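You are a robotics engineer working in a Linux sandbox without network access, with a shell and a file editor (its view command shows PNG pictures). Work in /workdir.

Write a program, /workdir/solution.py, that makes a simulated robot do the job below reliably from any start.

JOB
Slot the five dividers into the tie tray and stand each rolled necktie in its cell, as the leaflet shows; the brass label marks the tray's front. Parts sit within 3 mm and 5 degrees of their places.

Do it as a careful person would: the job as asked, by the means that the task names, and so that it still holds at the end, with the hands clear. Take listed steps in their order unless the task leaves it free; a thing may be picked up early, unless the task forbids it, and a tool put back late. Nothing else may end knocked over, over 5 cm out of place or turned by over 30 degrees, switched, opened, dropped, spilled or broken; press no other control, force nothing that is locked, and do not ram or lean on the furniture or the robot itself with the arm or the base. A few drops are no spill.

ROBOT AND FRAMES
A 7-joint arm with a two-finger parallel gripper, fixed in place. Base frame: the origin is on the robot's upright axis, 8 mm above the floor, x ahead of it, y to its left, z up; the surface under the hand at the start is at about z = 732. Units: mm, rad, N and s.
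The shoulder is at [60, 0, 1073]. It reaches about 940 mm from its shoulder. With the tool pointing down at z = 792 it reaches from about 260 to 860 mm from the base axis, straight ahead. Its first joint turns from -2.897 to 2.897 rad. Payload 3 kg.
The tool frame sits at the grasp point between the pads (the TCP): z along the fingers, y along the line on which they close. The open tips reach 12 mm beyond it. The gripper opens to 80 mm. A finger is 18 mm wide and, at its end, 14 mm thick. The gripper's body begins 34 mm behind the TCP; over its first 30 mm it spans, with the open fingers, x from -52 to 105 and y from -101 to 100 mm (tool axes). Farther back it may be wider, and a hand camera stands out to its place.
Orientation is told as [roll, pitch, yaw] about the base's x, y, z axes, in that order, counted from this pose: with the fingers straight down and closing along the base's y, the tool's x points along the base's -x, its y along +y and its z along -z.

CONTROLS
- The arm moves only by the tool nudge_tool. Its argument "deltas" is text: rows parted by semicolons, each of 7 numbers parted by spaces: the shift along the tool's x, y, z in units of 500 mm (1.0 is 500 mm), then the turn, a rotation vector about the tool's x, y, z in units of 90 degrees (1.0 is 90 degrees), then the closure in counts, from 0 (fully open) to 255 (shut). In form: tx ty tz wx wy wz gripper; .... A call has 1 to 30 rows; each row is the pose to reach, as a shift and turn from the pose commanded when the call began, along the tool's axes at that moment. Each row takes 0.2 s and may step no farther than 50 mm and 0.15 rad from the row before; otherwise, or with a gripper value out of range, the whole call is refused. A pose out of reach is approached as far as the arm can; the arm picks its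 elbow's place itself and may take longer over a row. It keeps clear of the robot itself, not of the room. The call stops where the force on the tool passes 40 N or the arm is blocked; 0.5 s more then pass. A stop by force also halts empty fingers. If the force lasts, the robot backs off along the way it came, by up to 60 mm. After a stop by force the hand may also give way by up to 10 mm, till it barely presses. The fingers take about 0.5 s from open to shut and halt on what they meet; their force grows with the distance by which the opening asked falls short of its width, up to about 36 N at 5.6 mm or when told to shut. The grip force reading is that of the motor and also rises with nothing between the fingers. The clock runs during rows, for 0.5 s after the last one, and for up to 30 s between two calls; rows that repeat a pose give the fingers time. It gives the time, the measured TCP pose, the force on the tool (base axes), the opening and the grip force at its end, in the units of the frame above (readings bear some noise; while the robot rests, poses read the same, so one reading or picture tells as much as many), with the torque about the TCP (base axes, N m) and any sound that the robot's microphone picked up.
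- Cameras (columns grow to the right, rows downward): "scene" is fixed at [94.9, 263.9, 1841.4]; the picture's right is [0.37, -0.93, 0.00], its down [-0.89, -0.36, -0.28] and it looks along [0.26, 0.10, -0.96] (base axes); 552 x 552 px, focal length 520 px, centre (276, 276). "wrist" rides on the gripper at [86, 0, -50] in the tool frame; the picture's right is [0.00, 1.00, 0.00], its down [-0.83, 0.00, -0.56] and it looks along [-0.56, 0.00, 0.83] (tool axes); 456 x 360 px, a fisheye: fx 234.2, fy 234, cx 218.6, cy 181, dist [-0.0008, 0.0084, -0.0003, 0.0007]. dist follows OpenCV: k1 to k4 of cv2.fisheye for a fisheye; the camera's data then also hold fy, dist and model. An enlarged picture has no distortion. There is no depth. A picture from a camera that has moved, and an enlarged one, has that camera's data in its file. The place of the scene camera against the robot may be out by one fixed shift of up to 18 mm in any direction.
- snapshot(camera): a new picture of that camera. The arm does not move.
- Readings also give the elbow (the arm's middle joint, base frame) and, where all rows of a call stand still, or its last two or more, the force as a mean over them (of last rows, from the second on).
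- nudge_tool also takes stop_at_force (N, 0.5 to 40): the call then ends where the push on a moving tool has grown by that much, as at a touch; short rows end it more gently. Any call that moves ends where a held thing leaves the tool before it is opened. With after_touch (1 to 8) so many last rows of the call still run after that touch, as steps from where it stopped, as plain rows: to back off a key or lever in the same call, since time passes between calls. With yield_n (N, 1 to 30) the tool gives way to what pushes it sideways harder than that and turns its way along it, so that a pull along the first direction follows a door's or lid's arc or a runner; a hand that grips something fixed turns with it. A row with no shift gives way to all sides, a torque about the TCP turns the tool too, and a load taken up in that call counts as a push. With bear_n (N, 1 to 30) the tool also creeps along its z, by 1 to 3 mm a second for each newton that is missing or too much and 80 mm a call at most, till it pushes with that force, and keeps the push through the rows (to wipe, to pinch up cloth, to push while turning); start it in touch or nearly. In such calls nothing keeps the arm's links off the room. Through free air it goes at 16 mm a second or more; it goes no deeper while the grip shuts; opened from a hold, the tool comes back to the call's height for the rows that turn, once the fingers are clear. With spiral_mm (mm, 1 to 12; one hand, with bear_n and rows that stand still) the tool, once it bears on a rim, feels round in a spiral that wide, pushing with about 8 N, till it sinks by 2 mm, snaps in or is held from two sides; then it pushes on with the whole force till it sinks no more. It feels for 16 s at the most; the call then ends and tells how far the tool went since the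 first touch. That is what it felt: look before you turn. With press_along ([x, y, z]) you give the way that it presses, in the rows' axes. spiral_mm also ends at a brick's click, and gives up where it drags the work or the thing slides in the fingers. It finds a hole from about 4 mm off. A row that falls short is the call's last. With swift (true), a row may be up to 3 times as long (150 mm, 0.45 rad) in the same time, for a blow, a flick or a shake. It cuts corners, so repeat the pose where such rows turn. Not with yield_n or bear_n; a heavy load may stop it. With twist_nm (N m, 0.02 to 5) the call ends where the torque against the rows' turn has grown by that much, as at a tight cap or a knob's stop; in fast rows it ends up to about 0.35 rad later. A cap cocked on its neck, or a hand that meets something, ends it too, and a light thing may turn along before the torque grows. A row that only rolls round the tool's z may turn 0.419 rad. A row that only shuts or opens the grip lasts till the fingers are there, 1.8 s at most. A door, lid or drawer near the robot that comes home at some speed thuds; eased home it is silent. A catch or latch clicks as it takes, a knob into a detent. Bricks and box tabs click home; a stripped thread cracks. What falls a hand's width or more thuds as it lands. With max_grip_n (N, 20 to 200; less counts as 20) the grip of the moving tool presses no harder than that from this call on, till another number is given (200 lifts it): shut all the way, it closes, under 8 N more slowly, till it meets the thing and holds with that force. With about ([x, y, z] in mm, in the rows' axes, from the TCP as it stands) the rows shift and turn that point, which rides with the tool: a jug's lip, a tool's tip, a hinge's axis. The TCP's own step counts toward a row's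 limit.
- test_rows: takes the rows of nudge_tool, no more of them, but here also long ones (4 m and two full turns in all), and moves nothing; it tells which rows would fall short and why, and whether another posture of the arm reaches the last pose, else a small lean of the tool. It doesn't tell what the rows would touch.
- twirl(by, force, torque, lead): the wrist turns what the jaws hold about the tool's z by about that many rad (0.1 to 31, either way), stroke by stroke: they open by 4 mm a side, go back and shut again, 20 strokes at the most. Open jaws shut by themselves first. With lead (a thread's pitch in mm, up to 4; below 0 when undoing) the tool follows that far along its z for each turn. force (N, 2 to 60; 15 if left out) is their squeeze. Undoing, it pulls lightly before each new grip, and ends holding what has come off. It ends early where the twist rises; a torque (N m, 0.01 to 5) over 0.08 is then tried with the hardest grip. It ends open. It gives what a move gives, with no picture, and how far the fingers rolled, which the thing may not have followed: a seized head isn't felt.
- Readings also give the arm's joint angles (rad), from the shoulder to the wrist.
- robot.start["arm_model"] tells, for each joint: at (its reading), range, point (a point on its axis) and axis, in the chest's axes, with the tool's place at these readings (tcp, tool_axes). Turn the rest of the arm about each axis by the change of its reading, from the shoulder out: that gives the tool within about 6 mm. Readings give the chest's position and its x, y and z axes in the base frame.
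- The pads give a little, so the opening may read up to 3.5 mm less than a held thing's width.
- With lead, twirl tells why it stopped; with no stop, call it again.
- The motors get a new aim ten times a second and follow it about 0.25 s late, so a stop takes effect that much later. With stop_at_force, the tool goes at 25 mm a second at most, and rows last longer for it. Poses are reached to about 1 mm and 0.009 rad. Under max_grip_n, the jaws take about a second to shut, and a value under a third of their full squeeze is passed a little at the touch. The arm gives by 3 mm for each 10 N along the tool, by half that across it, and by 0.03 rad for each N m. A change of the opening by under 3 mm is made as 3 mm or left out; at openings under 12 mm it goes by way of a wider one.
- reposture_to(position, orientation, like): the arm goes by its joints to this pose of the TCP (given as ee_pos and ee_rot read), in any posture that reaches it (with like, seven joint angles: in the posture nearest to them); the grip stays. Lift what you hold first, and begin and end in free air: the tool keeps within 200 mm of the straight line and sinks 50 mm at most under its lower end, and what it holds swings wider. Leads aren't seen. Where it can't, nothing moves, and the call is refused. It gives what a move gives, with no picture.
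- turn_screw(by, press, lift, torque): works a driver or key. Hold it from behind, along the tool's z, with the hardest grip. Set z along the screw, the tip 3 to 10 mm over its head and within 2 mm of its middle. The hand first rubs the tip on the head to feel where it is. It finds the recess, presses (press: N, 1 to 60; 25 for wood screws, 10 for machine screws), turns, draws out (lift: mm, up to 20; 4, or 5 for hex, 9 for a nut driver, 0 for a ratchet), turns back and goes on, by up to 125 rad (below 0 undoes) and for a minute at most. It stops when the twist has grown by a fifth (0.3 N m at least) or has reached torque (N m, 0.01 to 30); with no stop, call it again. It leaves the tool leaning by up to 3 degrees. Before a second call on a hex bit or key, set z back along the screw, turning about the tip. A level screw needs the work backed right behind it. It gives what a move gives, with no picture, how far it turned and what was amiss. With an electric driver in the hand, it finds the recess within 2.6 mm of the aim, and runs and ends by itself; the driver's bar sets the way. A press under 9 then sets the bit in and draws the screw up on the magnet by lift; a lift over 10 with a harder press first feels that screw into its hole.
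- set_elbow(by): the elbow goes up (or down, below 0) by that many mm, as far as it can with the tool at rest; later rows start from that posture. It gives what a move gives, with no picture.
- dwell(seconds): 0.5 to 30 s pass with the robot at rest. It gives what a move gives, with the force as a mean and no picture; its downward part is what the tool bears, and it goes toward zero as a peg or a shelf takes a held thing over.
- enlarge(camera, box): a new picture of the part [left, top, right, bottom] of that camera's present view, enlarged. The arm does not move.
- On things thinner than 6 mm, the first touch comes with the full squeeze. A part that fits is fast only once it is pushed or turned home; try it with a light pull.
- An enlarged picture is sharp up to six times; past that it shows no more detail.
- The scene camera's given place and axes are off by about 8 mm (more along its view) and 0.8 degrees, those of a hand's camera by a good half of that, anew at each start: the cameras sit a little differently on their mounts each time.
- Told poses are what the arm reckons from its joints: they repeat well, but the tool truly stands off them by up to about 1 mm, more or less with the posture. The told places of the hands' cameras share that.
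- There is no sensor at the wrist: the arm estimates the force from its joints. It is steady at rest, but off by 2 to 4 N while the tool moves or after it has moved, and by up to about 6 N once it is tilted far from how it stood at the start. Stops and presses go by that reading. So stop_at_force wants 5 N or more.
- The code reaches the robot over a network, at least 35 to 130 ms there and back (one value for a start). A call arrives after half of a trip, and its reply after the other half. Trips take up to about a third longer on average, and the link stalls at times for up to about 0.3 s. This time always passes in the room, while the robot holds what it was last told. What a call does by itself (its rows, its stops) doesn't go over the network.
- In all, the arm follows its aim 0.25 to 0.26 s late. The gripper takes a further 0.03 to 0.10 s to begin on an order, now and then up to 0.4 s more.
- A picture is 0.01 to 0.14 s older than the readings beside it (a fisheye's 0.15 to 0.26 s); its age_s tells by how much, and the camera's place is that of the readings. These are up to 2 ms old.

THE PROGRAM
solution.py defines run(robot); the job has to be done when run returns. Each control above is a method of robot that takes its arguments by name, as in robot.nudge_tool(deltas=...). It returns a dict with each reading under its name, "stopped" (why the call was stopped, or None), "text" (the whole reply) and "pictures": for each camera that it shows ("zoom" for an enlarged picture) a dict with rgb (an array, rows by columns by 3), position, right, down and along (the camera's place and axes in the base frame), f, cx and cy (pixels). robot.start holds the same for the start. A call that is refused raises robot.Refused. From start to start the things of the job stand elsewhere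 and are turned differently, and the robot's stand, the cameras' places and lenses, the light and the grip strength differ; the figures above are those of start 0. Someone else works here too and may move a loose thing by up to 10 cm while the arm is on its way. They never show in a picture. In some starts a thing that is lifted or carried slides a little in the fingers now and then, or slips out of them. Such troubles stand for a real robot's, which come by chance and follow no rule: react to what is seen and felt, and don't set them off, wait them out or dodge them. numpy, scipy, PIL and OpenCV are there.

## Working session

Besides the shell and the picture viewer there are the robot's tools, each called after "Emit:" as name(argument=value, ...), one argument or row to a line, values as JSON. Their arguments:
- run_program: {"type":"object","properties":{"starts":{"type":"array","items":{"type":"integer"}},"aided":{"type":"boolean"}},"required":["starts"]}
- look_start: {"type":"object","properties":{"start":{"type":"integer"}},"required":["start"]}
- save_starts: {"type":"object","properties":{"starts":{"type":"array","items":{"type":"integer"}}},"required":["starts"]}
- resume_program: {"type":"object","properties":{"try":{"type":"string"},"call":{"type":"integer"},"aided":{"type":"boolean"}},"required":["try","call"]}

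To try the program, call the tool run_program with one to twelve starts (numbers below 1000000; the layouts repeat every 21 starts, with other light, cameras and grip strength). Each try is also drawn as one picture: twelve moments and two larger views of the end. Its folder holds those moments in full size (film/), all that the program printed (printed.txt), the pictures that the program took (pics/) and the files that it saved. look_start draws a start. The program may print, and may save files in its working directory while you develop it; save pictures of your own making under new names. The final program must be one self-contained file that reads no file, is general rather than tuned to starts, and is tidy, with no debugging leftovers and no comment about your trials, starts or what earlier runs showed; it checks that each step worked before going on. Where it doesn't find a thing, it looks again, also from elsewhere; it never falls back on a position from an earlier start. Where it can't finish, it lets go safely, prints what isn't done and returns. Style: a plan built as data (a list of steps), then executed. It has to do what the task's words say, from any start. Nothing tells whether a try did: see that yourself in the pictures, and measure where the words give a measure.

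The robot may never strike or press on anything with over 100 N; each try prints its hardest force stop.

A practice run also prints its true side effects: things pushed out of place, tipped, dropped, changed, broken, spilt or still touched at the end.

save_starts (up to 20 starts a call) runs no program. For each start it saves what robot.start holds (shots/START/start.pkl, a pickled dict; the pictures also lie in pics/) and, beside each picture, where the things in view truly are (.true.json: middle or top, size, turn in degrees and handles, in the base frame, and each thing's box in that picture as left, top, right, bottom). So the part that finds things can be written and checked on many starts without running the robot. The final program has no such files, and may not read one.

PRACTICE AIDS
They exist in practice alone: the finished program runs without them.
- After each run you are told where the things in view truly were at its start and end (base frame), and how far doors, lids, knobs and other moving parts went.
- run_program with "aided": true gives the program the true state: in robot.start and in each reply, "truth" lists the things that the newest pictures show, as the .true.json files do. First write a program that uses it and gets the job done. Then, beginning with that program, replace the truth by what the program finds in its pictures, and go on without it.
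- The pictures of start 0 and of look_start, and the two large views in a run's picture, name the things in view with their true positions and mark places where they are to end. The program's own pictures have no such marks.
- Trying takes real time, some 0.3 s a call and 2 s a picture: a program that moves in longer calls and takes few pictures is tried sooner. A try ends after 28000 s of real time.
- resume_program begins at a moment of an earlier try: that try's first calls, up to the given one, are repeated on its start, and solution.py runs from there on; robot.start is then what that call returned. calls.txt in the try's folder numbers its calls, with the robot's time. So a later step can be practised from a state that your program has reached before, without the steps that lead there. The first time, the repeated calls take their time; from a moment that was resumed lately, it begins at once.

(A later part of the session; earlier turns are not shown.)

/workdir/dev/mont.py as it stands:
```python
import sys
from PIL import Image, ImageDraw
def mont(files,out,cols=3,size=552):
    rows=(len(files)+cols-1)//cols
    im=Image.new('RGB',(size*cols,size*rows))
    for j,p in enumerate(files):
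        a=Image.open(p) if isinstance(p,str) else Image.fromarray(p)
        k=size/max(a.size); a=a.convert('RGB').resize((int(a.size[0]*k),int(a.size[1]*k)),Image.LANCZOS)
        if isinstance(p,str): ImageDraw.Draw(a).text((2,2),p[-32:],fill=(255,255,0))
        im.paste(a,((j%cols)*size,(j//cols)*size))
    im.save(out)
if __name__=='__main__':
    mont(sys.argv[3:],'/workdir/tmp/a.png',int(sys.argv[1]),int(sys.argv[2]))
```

Emit:
run_program(
  starts=[325,241,220,230,11,315,321],
  aided=true,
)

```text
start 325: the program crashed; ended at 704 s after 515 calls; force stops 0; side effects: none; picture: runs/030_start325/film.png
truly, at the start (base frame, mm): tie tray middle [559.0, 344.0, 767.0], turned -95.0 degrees; long divider middle [663.0, 650.0, 770.0], turned -105.0 degrees; long divider middle [710.0, 638.0, 770.0], turned -105.0 degrees; short divider middle [524.0, 688.0, 770.0], turned -105.0 degrees; short divider middle [570.0, 675.0, 770.0], turned -105.0 degrees; short divider middle [617.0, 663.0, 770.0], turned -105.0 degrees; rolled necktie middle [698.0, -164.0, 778.0], turned 131.0 degrees; rolled necktie middle [421.0, -4.0, 778.0], turned -56.0 degrees; rolled necktie middle [724.0, -56.0, 778.0], turned -109.0 degrees; rolled necktie middle [358.0, 184.0, 778.0], turned -73.0 degrees; rolled necktie middle [606.0, 143.0, 778.0], turned -34.0 degrees; rolled necktie middle [560.0, -42.0, 778.0], turned -159.0 degrees; rolled necktie middle [741.0, 72.0, 778.0], turned -179.0 degrees; rolled necktie middle [490.0, 109.0, 778.0], turned -60.0 degrees; rolled necktie middle [477.0, -167.0, 778.0], turned -169.0 degrees; rolled necktie middle [721.0, 245.0, 778.0], turned 147.0 degrees
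truly, at the end (base frame, mm): tie tray middle [551.0, 338.0, 767.0], turned -93.0 degrees; long divider middle [586.0, 336.0, 770.0], turned -93.0 degrees; long divider middle [518.0, 340.0, 770.0], turned -93.0 degrees; short divider middle [548.0, 270.0, 770.0], turned 177.0 degrees; short divider middle [552.0, 338.0, 770.0], turned 177.0 degrees; short divider middle [556.0, 405.0, 770.0], turned 177.0 degrees; rolled necktie middle [626.0, 436.0, 784.0], turned -92.0 degrees; rolled necktie middle [622.0, 368.0, 784.0], turned -93.0 degrees; rolled necktie middle [619.0, 301.0, 784.0], turned -99.0 degrees; rolled necktie middle [614.0, 232.0, 784.0], turned -92.0 degrees; rolled necktie middle [559.0, 439.0, 784.0], turned -93.0 degrees; rolled necktie middle [555.0, 372.0, 784.0], turned -92.0 degrees; rolled necktie middle [550.0, 305.0, 784.0], turned -100.0 degrees; rolled necktie middle [546.0, 236.0, 784.0], turned -92.0 degrees; rolled necktie middle [477.0, -166.0, 778.0], turned -170.0 degrees; rolled necktie middle [721.0, 245.0, 778.0], turned 147.0 degrees
stand the teal tie in its cell: the teal tie is not between the fingers
stand the white tie in its cell: the white tie has slipped out of the fingers
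Traceback (most recent call last):
  File "solution.py", line 1894, in run
    try: _run(Spy(robot)); verdict(robot)
         ~~~~^^^^^^^^^^^^
  File "solution.py", line 1814, in run
    if not carry_out(job, *step):
           ~~~~~~~~~^^^^^^^^^^^^
  File "solution.py", line 1800, in carry_out
    job.regroup()
    ~~~~~~~~~~~^^
  File "solution.py", line 1763, in regroup
    save_state(self)  #dev
    ~~~~~~~~~~^^^^^^
  File "solution.py", line 1851, in save_state
    pickle.dump((d, arm, names(job.rests), names(job.tints), names(job.last_seen), job.known_table.points), open(f"state{STATE['calls']}.pkl", "wb"))
    ~~~~~~~~~~~^^^^^^^^^^^^^^^^^^^^^^^^^^^^^^^^^^^^^^^^^^^^^^^^^^^^^^^^^^^^^^^^^^^^^^^^^^^^^^^^^^^^^^^^^^^^^^^^^^^^^^^^^^^^^^^^^^^^^^^^^^^^^^^^^^^^^^
_pickle.PicklingError: Can't pickle <class '<run_path>.Tie'>: import of module '<run_path>' failed

start 241: the program crashed; ended at 227 s after 160 calls; force stops 0; side effects: none; picture: runs/030_start241/film.png
truly, at the start (base frame, mm): tie tray middle [559.0, 344.0, 754.0], turned -95.0 degrees; long divider middle [663.0, 650.0, 757.0], turned -105.0 degrees; long divider middle [710.0, 638.0, 757.0], turned -105.0 degrees; short divider middle [524.0, 688.0, 757.0], turned -105.0 degrees; short divider middle [570.0, 675.0, 757.0], turned -105.0 degrees; short divider middle [617.0, 663.0, 757.0], turned -105.0 degrees; rolled necktie middle [698.0, -164.0, 765.0], turned 131.0 degrees; rolled necktie middle [421.0, -4.0, 765.0], turned -56.0 degrees; rolled necktie middle [724.0, -56.0, 765.0], turned -109.0 degrees; rolled necktie middle [358.0, 184.0, 765.0], turned -73.0 degrees; rolled necktie middle [606.0, 143.0, 765.0], turned -34.0 degrees; rolled necktie middle [560.0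, -42.0, 765.0], turned -159.0 degrees; rolled necktie middle [741.0, 72.0, 765.0], turned -179.0 degrees; rolled necktie middle [490.0, 109.0, 765.0], turned -60.0 degrees; rolled necktie middle [477.0, -167.0, 765.0], turned -169.0 degrees; rolled necktie middle [721.0, 245.0, 765.0], turned 147.0 degrees
truly, at the end (base frame, mm): tie tray middle [555.0, 342.0, 754.0], turned -95.0 degrees; long divider middle [590.0, 339.0, 757.0], turned -95.0 degrees; long divider middle [522.0, 345.0, 757.0], turned -95.0 degrees; short divider middle [533.0, 685.0, 757.0], turned -105.0 degrees; short divider middle [580.0, 672.0, 757.0], turned -105.0 degrees; short divider middle [626.0, 660.0, 757.0], turned -105.0 degrees; rolled necktie middle [698.0, -164.0, 765.0], turned 131.0 degrees; rolled necktie middle [421.0, -4.0, 765.0], turned -56.0 degrees; rolled necktie middle [724.0, -56.0, 765.0], turned -109.0 degrees; rolled necktie middle [358.0, 184.0, 765.0], turned -73.0 degrees; rolled necktie middle [606.0, 143.0, 765.0], turned -34.0 degrees; rolled necktie middle [560.0, -42.0, 765.0], turned -159.0 degrees; rolled necktie middle [741.0, 72.0, 765.0], turned -179.0 degrees; rolled necktie middle [490.0, 109.0, 765.0], turned -60.0 degrees; rolled necktie middle [477.0, -167.0, 765.0], turned -169.0 degrees; rolled necktie middle [721.0, 245.0, 765.0], turned 147.0 degrees
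slot in the left short divider: the rack is not where it was
Traceback (most recent call last):
  File "solution.py", line 1894, in run
    try: _run(Spy(robot)); verdict(robot)
         ~~~~^^^^^^^^^^^^
  File "solution.py", line 1814, in run
    if not carry_out(job, *step):
           ~~~~~~~~~^^^^^^^^^^^^
  File "solution.py", line 1800, in carry_out
    job.regroup()
    ~~~~~~~~~~~^^
  File "solution.py", line 1763, in regroup
    save_state(self)  #dev
    ~~~~~~~~~~^^^^^^
  File "solution.py", line 1851, in save_state
    pickle.dump((d, arm, names(job.rests), names(job.tints), names(job.last_seen), job.known_table.points), open(f"state{STATE['calls']}.pkl", "wb"))
    ~~~~~~~~~~~^^^^^^^^^^^^^^^^^^^^^^^^^^^^^^^^^^^^^^^^^^^^^^^^^^^^^^^^^^^^^^^^^^^^^^^^^^^^^^^^^^^^^^^^^^^^^^^^^^^^^^^^^^^^^^^^^^^^^^^^^^^^^^^^^^^^^^
_pickle.PicklingError: Can't pickle <class '<run_path>.Tie'>: import of module '<run_path>' failed

start 220: the program crashed; ended at 418 s after 300 calls; force stops 0; side effects: none; picture: runs/030_start220/film.png
truly, at the start (base frame, mm): tie tray middle [429.0, 548.0, 768.0], turned -50.0 degrees; long divider middle [286.0, 839.0, 771.0], turned -60.0 degrees; long divider middle [328.0, 863.0, 771.0], turned -60.0 degrees; short divider middle [162.0, 767.0, 771.0], turned -60.0 degrees; short divider middle [203.0, 791.0, 771.0], turned -60.0 degrees; short divider middle [245.0, 815.0, 771.0], turned -60.0 degrees; rolled necktie middle [887.0, 287.0, 779.0], turned 176.0 degrees; rolled necktie middle [578.0, 205.0, 779.0], turned -11.0 degrees; rolled necktie middle [829.0, 382.0, 779.0], turned -64.0 degrees; rolled necktie middle [400.0, 293.0, 779.0], turned -28.0 degrees; rolled necktie middle [604.0, 439.0, 779.0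], turned 11.0 degrees; rolled necktie middle [703.0, 276.0, 779.0], turned -114.0 degrees; rolled necktie middle [750.0, 485.0, 779.0], turned -134.0 degrees; rolled necktie middle [547.0, 333.0, 779.0], turned -15.0 degrees; rolled necktie middle [733.0, 129.0, 779.0], turned -124.0 degrees; rolled necktie middle [614.0, 593.0, 779.0], turned -168.0 degrees
truly, at the end (base frame, mm): tie tray middle [429.0, 538.0, 768.0], turned -50.0 degrees; long divider middle [456.0, 561.0, 771.0], turned -50.0 degrees; long divider middle [404.0, 517.0, 771.0], turned -50.0 degrees; short divider middle [473.0, 487.0, 771.0], turned -140.0 degrees; short divider middle [430.0, 539.0, 771.0], turned -140.0 degrees; short divider middle [386.0, 592.0, 771.0], turned -140.0 degrees; rolled necktie middle [830.0, 223.0, 779.0], turned 178.0 degrees; rolled necktie middle [578.0, 205.0, 779.0], turned -11.0 degrees; rolled necktie middle [829.0, 382.0, 779.0], turned -64.0 degrees; rolled necktie middle [703.0, 276.0, 779.0], turned -114.0 degrees; rolled necktie middle [750.0, 485.0, 779.0], turned -134.0 degrees; rolled necktie middle [547.0, 333.0, 779.0], turned -15.0 degrees; rolled necktie middle [733.0, 129.0, 779.0], turned -124.0 degrees; rolled necktie middle [614.0, 593.0, 779.0], turned -168.0 degrees; rolled necktie middle [284.0, 443.0, 779.0], turned 34.0 degrees
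stand the red tie in its cell: the red tie is not between the fingers
Traceback (most recent call last):
  File "solution.py", line 1894, in run
    try: _run(Spy(robot)); verdict(robot)
         ~~~~^^^^^^^^^^^^
  File "solution.py", line 1814, in run
    if not carry_out(job, *step):
           ~~~~~~~~~^^^^^^^^^^^^
  File "solution.py", line 1800, in carry_out
    job.regroup()
    ~~~~~~~~~~~^^
  File "solution.py", line 1763, in regroup
    save_state(self)  #dev
    ~~~~~~~~~~^^^^^^
  File "solution.py", line 1851, in save_state
    pickle.dump((d, arm, names(job.rests), names(job.tints), names(job.last_seen), job.known_table.points), open(f"state{STATE['calls']}.pkl", "wb"))
    ~~~~~~~~~~~^^^^^^^^^^^^^^^^^^^^^^^^^^^^^^^^^^^^^^^^^^^^^^^^^^^^^^^^^^^^^^^^^^^^^^^^^^^^^^^^^^^^^^^^^^^^^^^^^^^^^^^^^^^^^^^^^^^^^^^^^^^^^^^^^^^^^^
_pickle.PicklingError: Can't pickle <class '<run_path>.Tie'>: import of module '<run_path>' failed

start 230: the program crashed; ended at 201 s after 144 calls; force stops 0; side effects: none; picture: runs/030_start230/film.png
truly, at the start (base frame, mm): tie tray middle [429.0, 459.0, 762.0], turned -148.0 degrees; long divider middle [302.0, 788.0, 765.0], turned -29.0 degrees; long divider middle [326.0, 830.0, 765.0], turned -29.0 degrees; short divider middle [233.0, 662.0, 765.0], turned -29.0 degrees; short divider middle [256.0, 704.0, 765.0], turned -29.0 degrees; short divider middle [279.0, 746.0, 765.0], turned -29.0 degrees; rolled necktie middle [657.0, 262.0, 773.0], turned 39.0 degrees; rolled necktie middle [646.0, -11.0, 773.0], turned 175.0 degrees; rolled necktie middle [832.0, 438.0, 773.0], turned -7.0 degrees; rolled necktie middle [469.0, 214.0, 773.0], turned 153.0 degrees; rolled necktie middle [594.0, 193.0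, 773.0], turned -19.0 degrees; rolled necktie middle [609.0, 94.0, 773.0], turned 98.0 degrees; rolled necktie middle [543.0, 284.0, 773.0], turned -20.0 degrees; rolled necktie middle [712.0, 52.0, 773.0], turned 69.0 degrees; rolled necktie middle [517.0, 136.0, 773.0], turned -27.0 degrees; rolled necktie middle [802.0, 117.0, 773.0], turned -38.0 degrees
truly, at the end (base frame, mm): tie tray middle [429.0, 456.0, 762.0], turned -148.0 degrees; long divider middle [447.0, 427.0, 765.0], turned -148.0 degrees; long divider middle [329.0, 839.0, 765.0], turned -29.0 degrees; short divider middle [238.0, 672.0, 765.0], turned -29.0 degrees; short divider middle [261.0, 714.0, 765.0], turned -29.0 degrees; short divider middle [284.0, 756.0, 765.0], turned -29.0 degrees; rolled necktie middle [657.0, 262.0, 773.0], turned 39.0 degrees; rolled necktie middle [646.0, -11.0, 773.0], turned 175.0 degrees; rolled necktie middle [832.0, 438.0, 773.0], turned -7.0 degrees; rolled necktie middle [469.0, 214.0, 773.0], turned 153.0 degrees; rolled necktie middle [594.0, 193.0, 773.0], turned -19.0 degrees; rolled necktie middle [609.0, 94.0, 773.0], turned 98.0 degrees; rolled necktie middle [543.0, 284.0, 773.0], turned -20.0 degrees; rolled necktie middle [712.0, 52.0, 773.0], turned 69.0 degrees; rolled necktie middle [517.0, 136.0, 773.0], turned -27.0 degrees; rolled necktie middle [802.0, 117.0, 773.0], turned -38.0 degrees
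look over the table: the looks at the tray do not agree
slot in the front long divider: the front long divider is not between the fingers
Traceback (most recent call last):
  File "solution.py", line 1894, in run
    try: _run(Spy(robot)); verdict(robot)
         ~~~~^^^^^^^^^^^^
  File "solution.py", line 1814, in run
    if not carry_out(job, *step):
           ~~~~~~~~~^^^^^^^^^^^^
  File "solution.py", line 1800, in carry_out
    job.regroup()
    ~~~~~~~~~~~^^
  File "solution.py", line 1763, in regroup
    save_state(self)  #dev
    ~~~~~~~~~~^^^^^^
  File "solution.py", line 1851, in save_state
    pickle.dump((d, arm, names(job.rests), names(job.tints), names(job.last_seen), job.known_table.points), open(f"state{STATE['calls']}.pkl", "wb"))
    ~~~~~~~~~~~^^^^^^^^^^^^^^^^^^^^^^^^^^^^^^^^^^^^^^^^^^^^^^^^^^^^^^^^^^^^^^^^^^^^^^^^^^^^^^^^^^^^^^^^^^^^^^^^^^^^^^^^^^^^^^^^^^^^^^^^^^^^^^^^^^^^^^
_pickle.PicklingError: Can't pickle <class '<run_path>.Tie'>: import of module '<run_path>' failed

start 11: the program crashed; ended at 319 s after 239 calls; force stops 0; side effects: tt short0 is still touched; picture: runs/030_start11/film.png
truly, at the start (base frame, mm): tie tray middle [359.0, 604.0, 753.0], turned 53.0 degrees; long divider middle [144.0, 770.0, 756.0], turned -28.0 degrees; long divider middle [167.0, 812.0, 756.0], turned -28.0 degrees; short divider middle [76.0, 643.0, 756.0], turned -28.0 degrees; short divider middle [98.0, 685.0, 756.0], turned -28.0 degrees; short divider middle [121.0, 728.0, 756.0], turned -28.0 degrees; rolled necktie middle [579.0, 205.0, 764.0], turned -135.0 degrees; rolled necktie middle [370.0, 355.0, 764.0], turned -61.0 degrees; rolled necktie middle [687.0, 502.0, 764.0], turned 10.0 degrees; rolled necktie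 middle [702.0, 134.0, 764.0], turned 133.0 degrees; rolled necktie middle [622.0, 381.0, 764.0], turned 138.0 degrees; rolled necktie middle [758.0, 415.0, 764.0], turned 80.0 degrees; rolled necktie middle [513.0, 315.0, 764.0], turned 48.0 degrees; rolled necktie middle [501.0, 428.0, 764.0], turned -173.0 degrees; rolled necktie middle [282.0, 390.0, 764.0], turned -26.0 degrees; rolled necktie middle [207.0, 481.0, 764.0], turned 138.0 degrees
truly, at the end (base frame, mm): tie tray middle [328.0, 547.0, 753.0], turned 51.0 degrees; long divider middle [301.0, 569.0, 756.0], turned 51.0 degrees; long divider middle [354.0, 526.0, 756.0], turned 51.0 degrees; short divider middle [369.0, 598.0, 861.0], turned -39.0 degrees; short divider middle [327.0, 548.0, 756.0], turned -39.0 degrees; short divider middle [285.0, 495.0, 756.0], turned -39.0 degrees; rolled necktie middle [579.0, 205.0, 764.0], turned -135.0 degrees; rolled necktie middle [370.0, 355.0, 764.0], turned -61.0 degrees; rolled necktie middle [687.0, 502.0, 764.0], turned 10.0 degrees; rolled necktie middle [702.0, 134.0, 764.0], turned 133.0 degrees; rolled necktie middle [622.0, 381.0, 764.0], turned 138.0 degrees; rolled necktie middle [758.0, 415.0, 764.0], turned 80.0 degrees; rolled necktie middle [513.0, 315.0, 764.0], turned 48.0 degrees; rolled necktie middle [501.0, 428.0, 764.0], turned -173.0 degrees; rolled necktie middle [273.0, 378.0, 764.0], turned -27.0 degrees; rolled necktie middle [183.0, 450.0, 764.0], turned 130.0 degrees
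slot in the right short divider: the right short divider has slid in the fingers
Traceback (most recent call last):
  File "solution.py", line 1894, in run
    try: _run(Spy(robot)); verdict(robot)
         ~~~~^^^^^^^^^^^^
  File "solution.py", line 1814, in run
    if not carry_out(job, *step):
           ~~~~~~~~~^^^^^^^^^^^^
  File "solution.py", line 1800, in carry_out
    job.regroup()
    ~~~~~~~~~~~^^
  File "solution.py", line 1763, in regroup
    save_state(self)  #dev
    ~~~~~~~~~~^^^^^^
  File "solution.py", line 1851, in save_state
    pickle.dump((d, arm, names(job.rests), names(job.tints), names(job.last_seen), job.known_table.points), open(f"state{STATE['calls']}.pkl", "wb"))
    ~~~~~~~~~~~^^^^^^^^^^^^^^^^^^^^^^^^^^^^^^^^^^^^^^^^^^^^^^^^^^^^^^^^^^^^^^^^^^^^^^^^^^^^^^^^^^^^^^^^^^^^^^^^^^^^^^^^^^^^^^^^^^^^^^^^^^^^^^^^^^^^^^
_pickle.PicklingError: Can't pickle <class '<run_path>.Tie'>: import of module '<run_path>' failed

start 315: the program crashed; ended at 171 s after 136 calls; force stops 0; side effects: tt short2 is still touched; picture: runs/030_start315/film.png
truly, at the start (base frame, mm): tie tray middle [449.0, 371.0, 763.0], turned -54.0 degrees; long divider middle [248.0, 684.0, 766.0], turned -39.0 degrees; long divider middle [277.0, 722.0, 766.0], turned -39.0 degrees; short divider middle [158.0, 571.0, 766.0], turned -39.0 degrees; short divider middle [188.0, 609.0, 766.0], turned -39.0 degrees; short divider middle [218.0, 647.0, 766.0], turned -39.0 degrees; rolled necktie middle [671.0, -14.0, 774.0], turned -22.0 degrees; rolled necktie middle [784.0, 22.0, 774.0], turned 18.0 degrees; rolled necktie middle [676.0, 375.0, 774.0], turned 8.0 degrees; rolled necktie middle [326.0, 261.0, 774.0], turned 137.0 degrees; rolled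 necktie middle [685.0, 191.0, 774.0], turned 21.0 degrees; rolled necktie middle [481.0, 149.0, 774.0], turned 39.0 degrees; rolled necktie middle [581.0, 189.0, 774.0], turned -131.0 degrees; rolled necktie middle [754.0, 278.0, 774.0], turned -137.0 degrees; rolled necktie middle [800.0, 216.0, 774.0], turned -70.0 degrees; rolled necktie middle [539.0, 94.0, 774.0], turned 18.0 degrees
truly, at the end (base frame, mm): tie tray middle [451.0, 370.0, 763.0], turned -55.0 degrees; long divider middle [480.0, 390.0, 766.0], turned -55.0 degrees; long divider middle [424.0, 351.0, 766.0], turned -55.0 degrees; short divider middle [156.0, 573.0, 766.0], turned -39.0 degrees; short divider middle [186.0, 611.0, 766.0], turned -39.0 degrees; short divider middle [413.0, 424.0, 872.0], turned -145.0 degrees; rolled necktie middle [671.0, -14.0, 774.0], turned -22.0 degrees; rolled necktie middle [784.0, 22.0, 774.0], turned 18.0 degrees; rolled necktie middle [676.0, 375.0, 774.0], turned 8.0 degrees; rolled necktie middle [326.0, 261.0, 774.0], turned 137.0 degrees; rolled necktie middle [685.0, 191.0, 774.0], turned 21.0 degrees; rolled necktie middle [481.0, 149.0, 774.0], turned 39.0 degrees; rolled necktie middle [581.0, 189.0, 774.0], turned -131.0 degrees; rolled necktie middle [754.0, 278.0, 774.0], turned -137.0 degrees; rolled necktie middle [800.0, 216.0, 774.0], turned -70.0 degrees; rolled necktie middle [539.0, 94.0, 774.0], turned 18.0 degrees
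slot in the left short divider: the left short divider has slid in the fingers
Traceback (most recent call last):
  File "solution.py", line 1894, in run
    try: _run(Spy(robot)); verdict(robot)
         ~~~~^^^^^^^^^^^^
  File "solution.py", line 1814, in run
    if not carry_out(job, *step):
           ~~~~~~~~~^^^^^^^^^^^^
  File "solution.py", line 1800, in carry_out
    job.regroup()
    ~~~~~~~~~~~^^
  File "solution.py", line 1763, in regroup
    save_state(self)  #dev
    ~~~~~~~~~~^^^^^^
  File "solution.py", line 1851, in save_state
    pickle.dump((d, arm, names(job.rests), names(job.tints), names(job.last_seen), job.known_table.points), open(f"state{STATE['calls']}.pkl", "wb"))
    ~~~~~~~~~~~^^^^^^^^^^^^^^^^^^^^^^^^^^^^^^^^^^^^^^^^^^^^^^^^^^^^^^^^^^^^^^^^^^^^^^^^^^^^^^^^^^^^^^^^^^^^^^^^^^^^^^^^^^^^^^^^^^^^^^^^^^^^^^^^^^^^^^
_pickle.PicklingError: Can't pickle <class '<run_path>.Tie'>: import of module '<run_path>' failed

start 321: the program ran to its end; ended at 676 s after 512 calls; force stops 0; side effects: none; picture: runs/030_start321/film.png
truly, at the start (base frame, mm): tie tray middle [424.0, 373.0, 753.0], turned -52.0 degrees; long divider middle [212.0, 601.0, 756.0], turned -57.0 degrees; long divider middle [252.0, 627.0, 756.0], turned -57.0 degrees; short divider middle [91.0, 522.0, 756.0], turned -57.0 degrees; short divider middle [132.0, 548.0, 756.0], turned -57.0 degrees; short divider middle [172.0, 574.0, 756.0], turned -57.0 degrees; rolled necktie middle [764.0, 218.0, 764.0], turned -169.0 degrees; rolled necktie middle [316.0, 160.0, 764.0], turned 95.0 degrees; rolled necktie middle [667.0, 126.0, 764.0], turned -79.0 degrees; rolled necktie middle [408.0, 97.0, 764.0], turned 132.0 degrees; rolled necktie middle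 [545.0, -62.0, 764.0], turned -54.0 degrees; rolled necktie middle [737.0, 48.0, 764.0], turned 56.0 degrees; rolled necktie middle [486.0, 141.0, 764.0], turned -71.0 degrees; rolled necktie middle [634.0, 293.0, 764.0], turned 45.0 degrees; rolled necktie middle [535.0, 49.0, 764.0], turned 124.0 degrees; rolled necktie middle [586.0, 228.0, 764.0], turned 174.0 degrees
truly, at the end (base frame, mm): tie tray middle [422.0, 367.0, 753.0], turned -52.0 degrees; long divider middle [450.0, 389.0, 756.0], turned -52.0 degrees; long divider middle [397.0, 347.0, 756.0], turned -52.0 degrees; short divider middle [465.0, 314.0, 756.0], turned -142.0 degrees; short divider middle [423.0, 368.0, 756.0], turned -142.0 degrees; short divider middle [381.0, 422.0, 756.0], turned -142.0 degrees; rolled necktie middle [415.0, 491.0, 770.0], turned -51.0 degrees; rolled necktie middle [457.0, 437.0, 770.0], turned -53.0 degrees; rolled necktie middle [498.0, 384.0, 770.0], turned -51.0 degrees; rolled necktie middle [541.0, 330.0, 770.0], turned -52.0 degrees; rolled necktie middle [361.0, 448.0, 770.0], turned -52.0 degrees; rolled necktie middle [403.0, 395.0, 770.0], turned -53.0 degrees; rolled necktie middle [445.0, 342.0, 770.0], turned -52.0 degrees; rolled necktie middle [487.0, 288.0, 770.0], turned -51.0 degrees; rolled necktie middle [306.0, 407.0, 770.0], turned -52.0 degrees; rolled necktie middle [350.0, 354.0, 770.0], turned -51.0 degrees
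Done.
worst dividers [1.1 0.  0. ] ties [2.3 1.  0. ]
```

```bash
cd /workdir && cat dev/build.sh && cat dev/devtail.py && cat dev/cfg.py && cat dev/ds.py && wc -l dev/p*.py
```

```text
#!/bin/bash
# build.sh dev|final
cd /workdir
if [ "$1" = final ]; then cat dev/p[0-9]*.py | grep -v '#dev$' > solution.py; else cat dev/p[0-9]*.py dev/devtail.py $2 > solution.py; fi
python3 -m py_compile solution.py


import pickle, time
np.set_printoptions(precision=2, suppress=True, linewidth=200)
KEPT = []; STATE = {"truth": None, "calls": 0, "t0": time.time()}
def S(p): return (pose_step(p) * [1, 1, 1, 57.3, 57.3, 57.3]).round(1)
def log(*a):
    print(f"[{STATE['calls']}]", *[round(float(x), 2) if isinstance(x, (float, np.floating)) else x for x in a], file=open("log.txt", "a"))
def keep(*k):
    KEPT.append(tuple({a: b for a, b in x.__dict__.items() if a not in ("soft", "blurred")} | {"blinds": [(b.half, b.pose) for b in x.blinds], "rgb": x.rgb.astype(np.uint8), "call": STATE["calls"]} if isinstance(x, View) else x for x in k))
def truth(job, part, near=None):
    T = STATE["truth"]
    if not T: return None
    key = part if isinstance(part, str) else ("necktie" if "tie" in part.name else " ".join(part.name.split()[1:]))
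    key = {"tie": "necktie"}.get(key, key)
    if near is None: near = job.pose_of(part)[:3, 3]
    T = [t for t in T if key in t["name"]]
    return min(T, key=lambda t: norm(np.array(t["centre"]) - near)) if T else None
def off(job, part, pose):
    name = part if isinstance(part, str) else part.name
    mid = apply(pose, [0, -1, 19] if name == "tray" else [0, 0, -30] if "tie" in name else [0, 0, 16])
    t = truth(job, part, mid)
    if not t or norm(mid - t["centre"]) > 45: return "-"
    a = wrap(yaw_of(pose) - np.radians(t["yaw"]))
    if "divider" in name: a = wrap(2 * a) / 2
    return f"ERR{(mid - t['centre']).round(1)} {np.degrees(a):.1f} tilt {t.get('tilt')}"
FAULT = {"Divider": 0, "Tie": 0, "slide": 0, "left": 99, "way": (25, 420)}; RNG = np.random.default_rng()
def save_state(job):
    names = lambda d: {k.name: v for k, v in d.items()}
    d = {k: v for k, v in job.__dict__.items() if k not in ("arm", "rests", "tints", "last_seen", "grip_views", "known_table")}
    arm = {k: v for k, v in job.arm.__dict__.items() if k not in ("robot",)}
    arm["lens"] = dict(arm["lens"], rgb=np.zeros_like(arm["lens"]["rgb"])); arm["reading"] = {k: v for k, v in arm["reading"].items() if k not in ("pictures", "truth")}
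    pickle.dump((d, arm, names(job.rests), names(job.tints), names(job.last_seen), job.known_table.points), open(f"state{STATE['calls']}.pkl", "wb"))
def load_state(robot, blob):
    import base64, zlib
    d, arm, rests, tints, seen, points = pickle.loads(zlib.decompress(base64.b64decode(blob)))
    parts = {p.name: p for p in DIVIDERS + TIES}; back = lambda d: {parts[k]: v for k, v in d.items()}
    job = Job.__new__(Job); job.__dict__.update(d, rests=back(rests), tints=back(tints), last_seen=back(seen), grip_views=[], known_table=spatial.Delaunay(points))
    job.arm = Arm.__new__(Arm); job.arm.__dict__.update(arm, robot=robot); STATE["job"] = job
    return job
def maybe_slide(job):
    part = job.held; first = part not in STATE.setdefault("taken", set()); STATE["taken"].add(part)
    STATE["drop"] = RNG.uniform(*FAULT["way"]) if first and FAULT["left"] > 0 and RNG.random() < FAULT[type(part).__name__] else None
    if STATE["drop"] and part in TIES and FAULT.get("before"): STATE["drop"] = max(80, 78 + norm((job.arm.pose - job.frames["tray"] @ part.in_tray)[:2, 3]) - RNG.uniform(*FAULT["before"]))
    if first and RNG.random() < FAULT["slide"]:
        step = step_pose([RNG.uniform(-3, 3), 0, -RNG.uniform(1, 8), 0, RNG.uniform(-.06, .06), 0]); log("INJECT slide", S(step))
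        job.arm.jaws(job.arm.width + 10); job.move(job.arm.aim @ step, pace=3); job.arm.jaws(0)
class Spy:
    def __init__(self, robot): self.r = robot; self.start = robot.start; self.Refused = robot.Refused
    def __getattr__(self, name):
        def call(**k):
            dropped = False
            if name == "nudge_tool" and STATE.get("drop") and STATE["job"].held:
                rows = np.array([r.split() for r in k["deltas"].split(";")], float)
                way = np.cumsum(norm(np.diff(np.vstack([[0, 0, 0], rows[:, :3] * 500]), axis=0))); STATE["drop"], at = STATE["drop"] - way[-1], np.argmax(way > STATE["drop"])
                if STATE["drop"] <= 0:
                    rows = np.vstack([rows[:min(at + 2, 25)], np.tile(rows[min(at + 1, len(rows) - 1, 24)], (5, 1))]); rows[at:-3, 6] = round(255 * (1 - (STATE["job"].arm.width + 9) / 80))
                    k = {"deltas": "; ".join(" ".join(f"{v:.7f}" for v in r[:6]) + f" {int(r[6])}" for r in rows)}; dropped = True; STATE["drop"] = None; FAULT["left"] -= 1
            t = time.time(); out = getattr(self.r, name)(**k); STATE["calls"] += 1; STATE.setdefault("T", {}).setdefault(name, []).append(time.time() - t)
            if dropped: out["stopped"] = "INJECTED"
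            if out.get("truth"): STATE["truth"] = out["truth"]
            if out.get("stopped") or any(w in out["text"] for w in ("thud", "click", "sound")): log("!!", name, out.get("ee_pos"), out.get("ft_force"), str(out.get("stopped"))[:70], "thud" * ("thud" in out["text"]))
            return out
        return call
def verdict(robot):
    T = robot.snapshot(camera="wrist").get("truth")
    if not T: return
    t = [t for t in T if "tray" in t["name"]][0]; tray = shift(*t["centre"]) @ turn(z=np.radians(t["yaw"])) @ shift(0, 1, -19); out = []
    for p in DIVIDERS + TIES[:10]:
        goal = p.box.at(tray @ p.in_tray).pose; t = min((t for t in T if p.name.split()[-1] in t["name"] and "tray" not in t["name"]), key=lambda t: norm(goal[:3, 3] - t["centre"]))
        a = wrap(np.radians(t["yaw"]) - yaw_of(goal)); a = wrap(2 * a) / 2 if p in DIVIDERS else a
        out.append((norm(goal[:3, 3] - t["centre"]), abs(np.degrees(a)), t.get("tilt", 0)))
    print("worst dividers", np.max(out[:5], 0).round(1), "ties", np.max(out[5:], 0).round(1))
_run = run
def run(robot):
    try: _run(Spy(robot)); verdict(robot)
    finally:
        log("real", time.time() - STATE["t0"], "cpu", time.process_time(), "MB", __import__("resource").getrusage(0).ru_maxrss // 1000, {k: (len(v), round(sum(v))) for k, v in STATE["T"].items()})
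        pickle.dump(KEPT, open("data.pkl", "wb"))
FAULT.update(Tie=0.25, Divider=0.3, left=3, slide=0.12); ATTEMPTS = 4
_fs = Bench.look_round
def _lim(self, *a):
    STATE["n"] = STATE.get("n", 0) + 1
    if STATE["n"] > 30: raise SystemExit
    return _fs(self, *a)
Bench.look_round = _lim
import glob,pickle,sys,time
sys.path.insert(0,'/workdir/dev')
from mont import mont
for _f in sorted(glob.glob('/workdir/dev/p[0-9]*.py')): exec(compile(open(_f).read(),_f,'exec'))
FILES=sorted(['/workdir/runs/008_start105/data.pkl']+glob.glob('/workdir/runs/009*/data.pkl')+glob.glob('/workdir/runs/010*/data.pkl'),key=lambda f:f.split('start')[1])
def load(f):
    d=pickle.load(open(f,'rb')); d['id']=int(f.split('start')[1].split('/')[0])
    d['V']={k:[View(p,np.eye(4),p['tool'],[] if p['tool'] is None else [b.at(p['tool']) for b in hand_boxes(p['width'])[:5]]) for p in v] for k,v in d['views'].items()}
    t=d['truth'][0]; d['z']=t['foot_top_z'][0]
    d['tray']=shift(*t['centre'][:2],d['z'])@turn(z=np.radians(t['yaw']))
    dv=[t for t in d['truth'] if 'divider' in t['name']]
    d['rack']=shift(*np.mean([t['centre'][:2] for t in dv],0),d['z'])@turn(z=np.radians(dv[0]['yaw']))
    return d
def u8(a): return np.clip(a,0,255).astype(np.uint8)
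np.set_printoptions(precision=2,suppress=True,linewidth=200)
def draw(view,boxes,others=(),tone=None,reach=1.5,k=2,spacing=4.):
    im=cv2.resize(u8(view.rgb),None,fx=k,fy=k,interpolation=cv2.INTER_CUBIC)
    p,o,d,n=measure_outline(view,boxes,others,reach,tone,spacing)
    for q,e,s in zip((view.project(p)+.5)*k-.5,d,n):
        cv2.circle(im,tuple(int(x*16) for x in q),20,(0,255,0) if abs(e)<.3+2*s else (255,0,0),-1,cv2.LINE_AA,4)
    return im
def cal(d):
    tray,corr,m=calibrate(d['V']['tray'],d['tray'])
    for k,vs in d['V'].items():
        for v in vs:
            if v.tool is not None: v.pose=v.told@corr
    d['fit']=tray; d['corr']=corr; return m
def loadc(f):
    if isinstance(f,int): f=[g for g in FILES if f'start{f}/' in g][0]
    d=load(f); d['fit'],d['corr']=pickle.load(open('/workdir/dev/cal.pkl','rb'))[d['id']]
    for vs in d['V'].values():
        for v in vs:
            if v.tool is not None: v.pose=v.told@d['corr']
    return d
def unview(x):
    if not(isinstance(x,dict) and 'rgb' in x): return x
    v=View.__new__(View); v.__dict__.update(x,blurred={}); v.rgb=v.rgb.astype(np.float32); v.blinds=[Box(-h,h,p) for h,p in x['blinds']]; return v
def kept(f): return [tuple(unview(x) for x in k) for k in pickle.load(open(f,'rb'))]
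def S(p): return pose_step(p)*[1,1,1,1e3,1e3,1e3]
def mosaic(views,frame,half,cell):
    acc=0;w=0
    for v in views:
        im,ok,_=v.flatten(frame,half,cell); acc=acc+im*ok[...,None]; w=w+ok[...,None]
    return acc/np.maximum(w,1)
def log(*a): print(*a)
def keep(*a): pass
def S(p): return (pose_step(p) * [1, 1, 1, 57.3, 57.3, 57.3]).round(1)
def job_of(f):
    d, arm, rests, tints, seen, points = pickle.load(open(f,'rb'))
    parts = {p.name: p for p in DIVIDERS + TIES}; back = lambda d: {parts[k]: v for k, v in d.items()}
    job = Job.__new__(Job); job.__dict__.update(d, rests=back(rests), tints=back(tints), last_seen=back(seen), grip_views=[], known_table=spatial.Delaunay(points))
    job.arm = Arm.__new__(Arm); job.arm.__dict__.update(arm)
    return job
def P(s): return step_pose(np.array(s,float)/[1,1,1,57.3,57.3,57.3])
def drawtie(v,pose):
    im=u8(v.rgb).copy(); a=np.linspace(0,6.283,40)
    for z,c in((0,(0,255,0)),(-60,(255,0,0))): cv2.polylines(im,[np.int32(v.project(apply(pose,np.c_[23*np.cos(a),23*np.sin(a),0*a+z]))*16)],False,c,1,cv2.LINE_AA,4)
    return im
def pics_of(r):
    return dict(zip([int(l.split()[0]) for l in open(r+'/calls.txt') if 'enlarge' in l],sorted([f[:-4] for f in glob.glob(r+'/pics/*_zoom.png')],key=lambda f:int(f.split('/')[-1].split('_')[0]))))
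  118 dev/p1_geometry.py
   62 dev/p2_parts.py
  250 dev/p3_arm.py
  174 dev/p4_vision.py
  174 dev/p5_things.py
  139 dev/p5b_strays.py
  355 dev/p6_bench.py
  546 dev/p7_job.py
 1818 total
```

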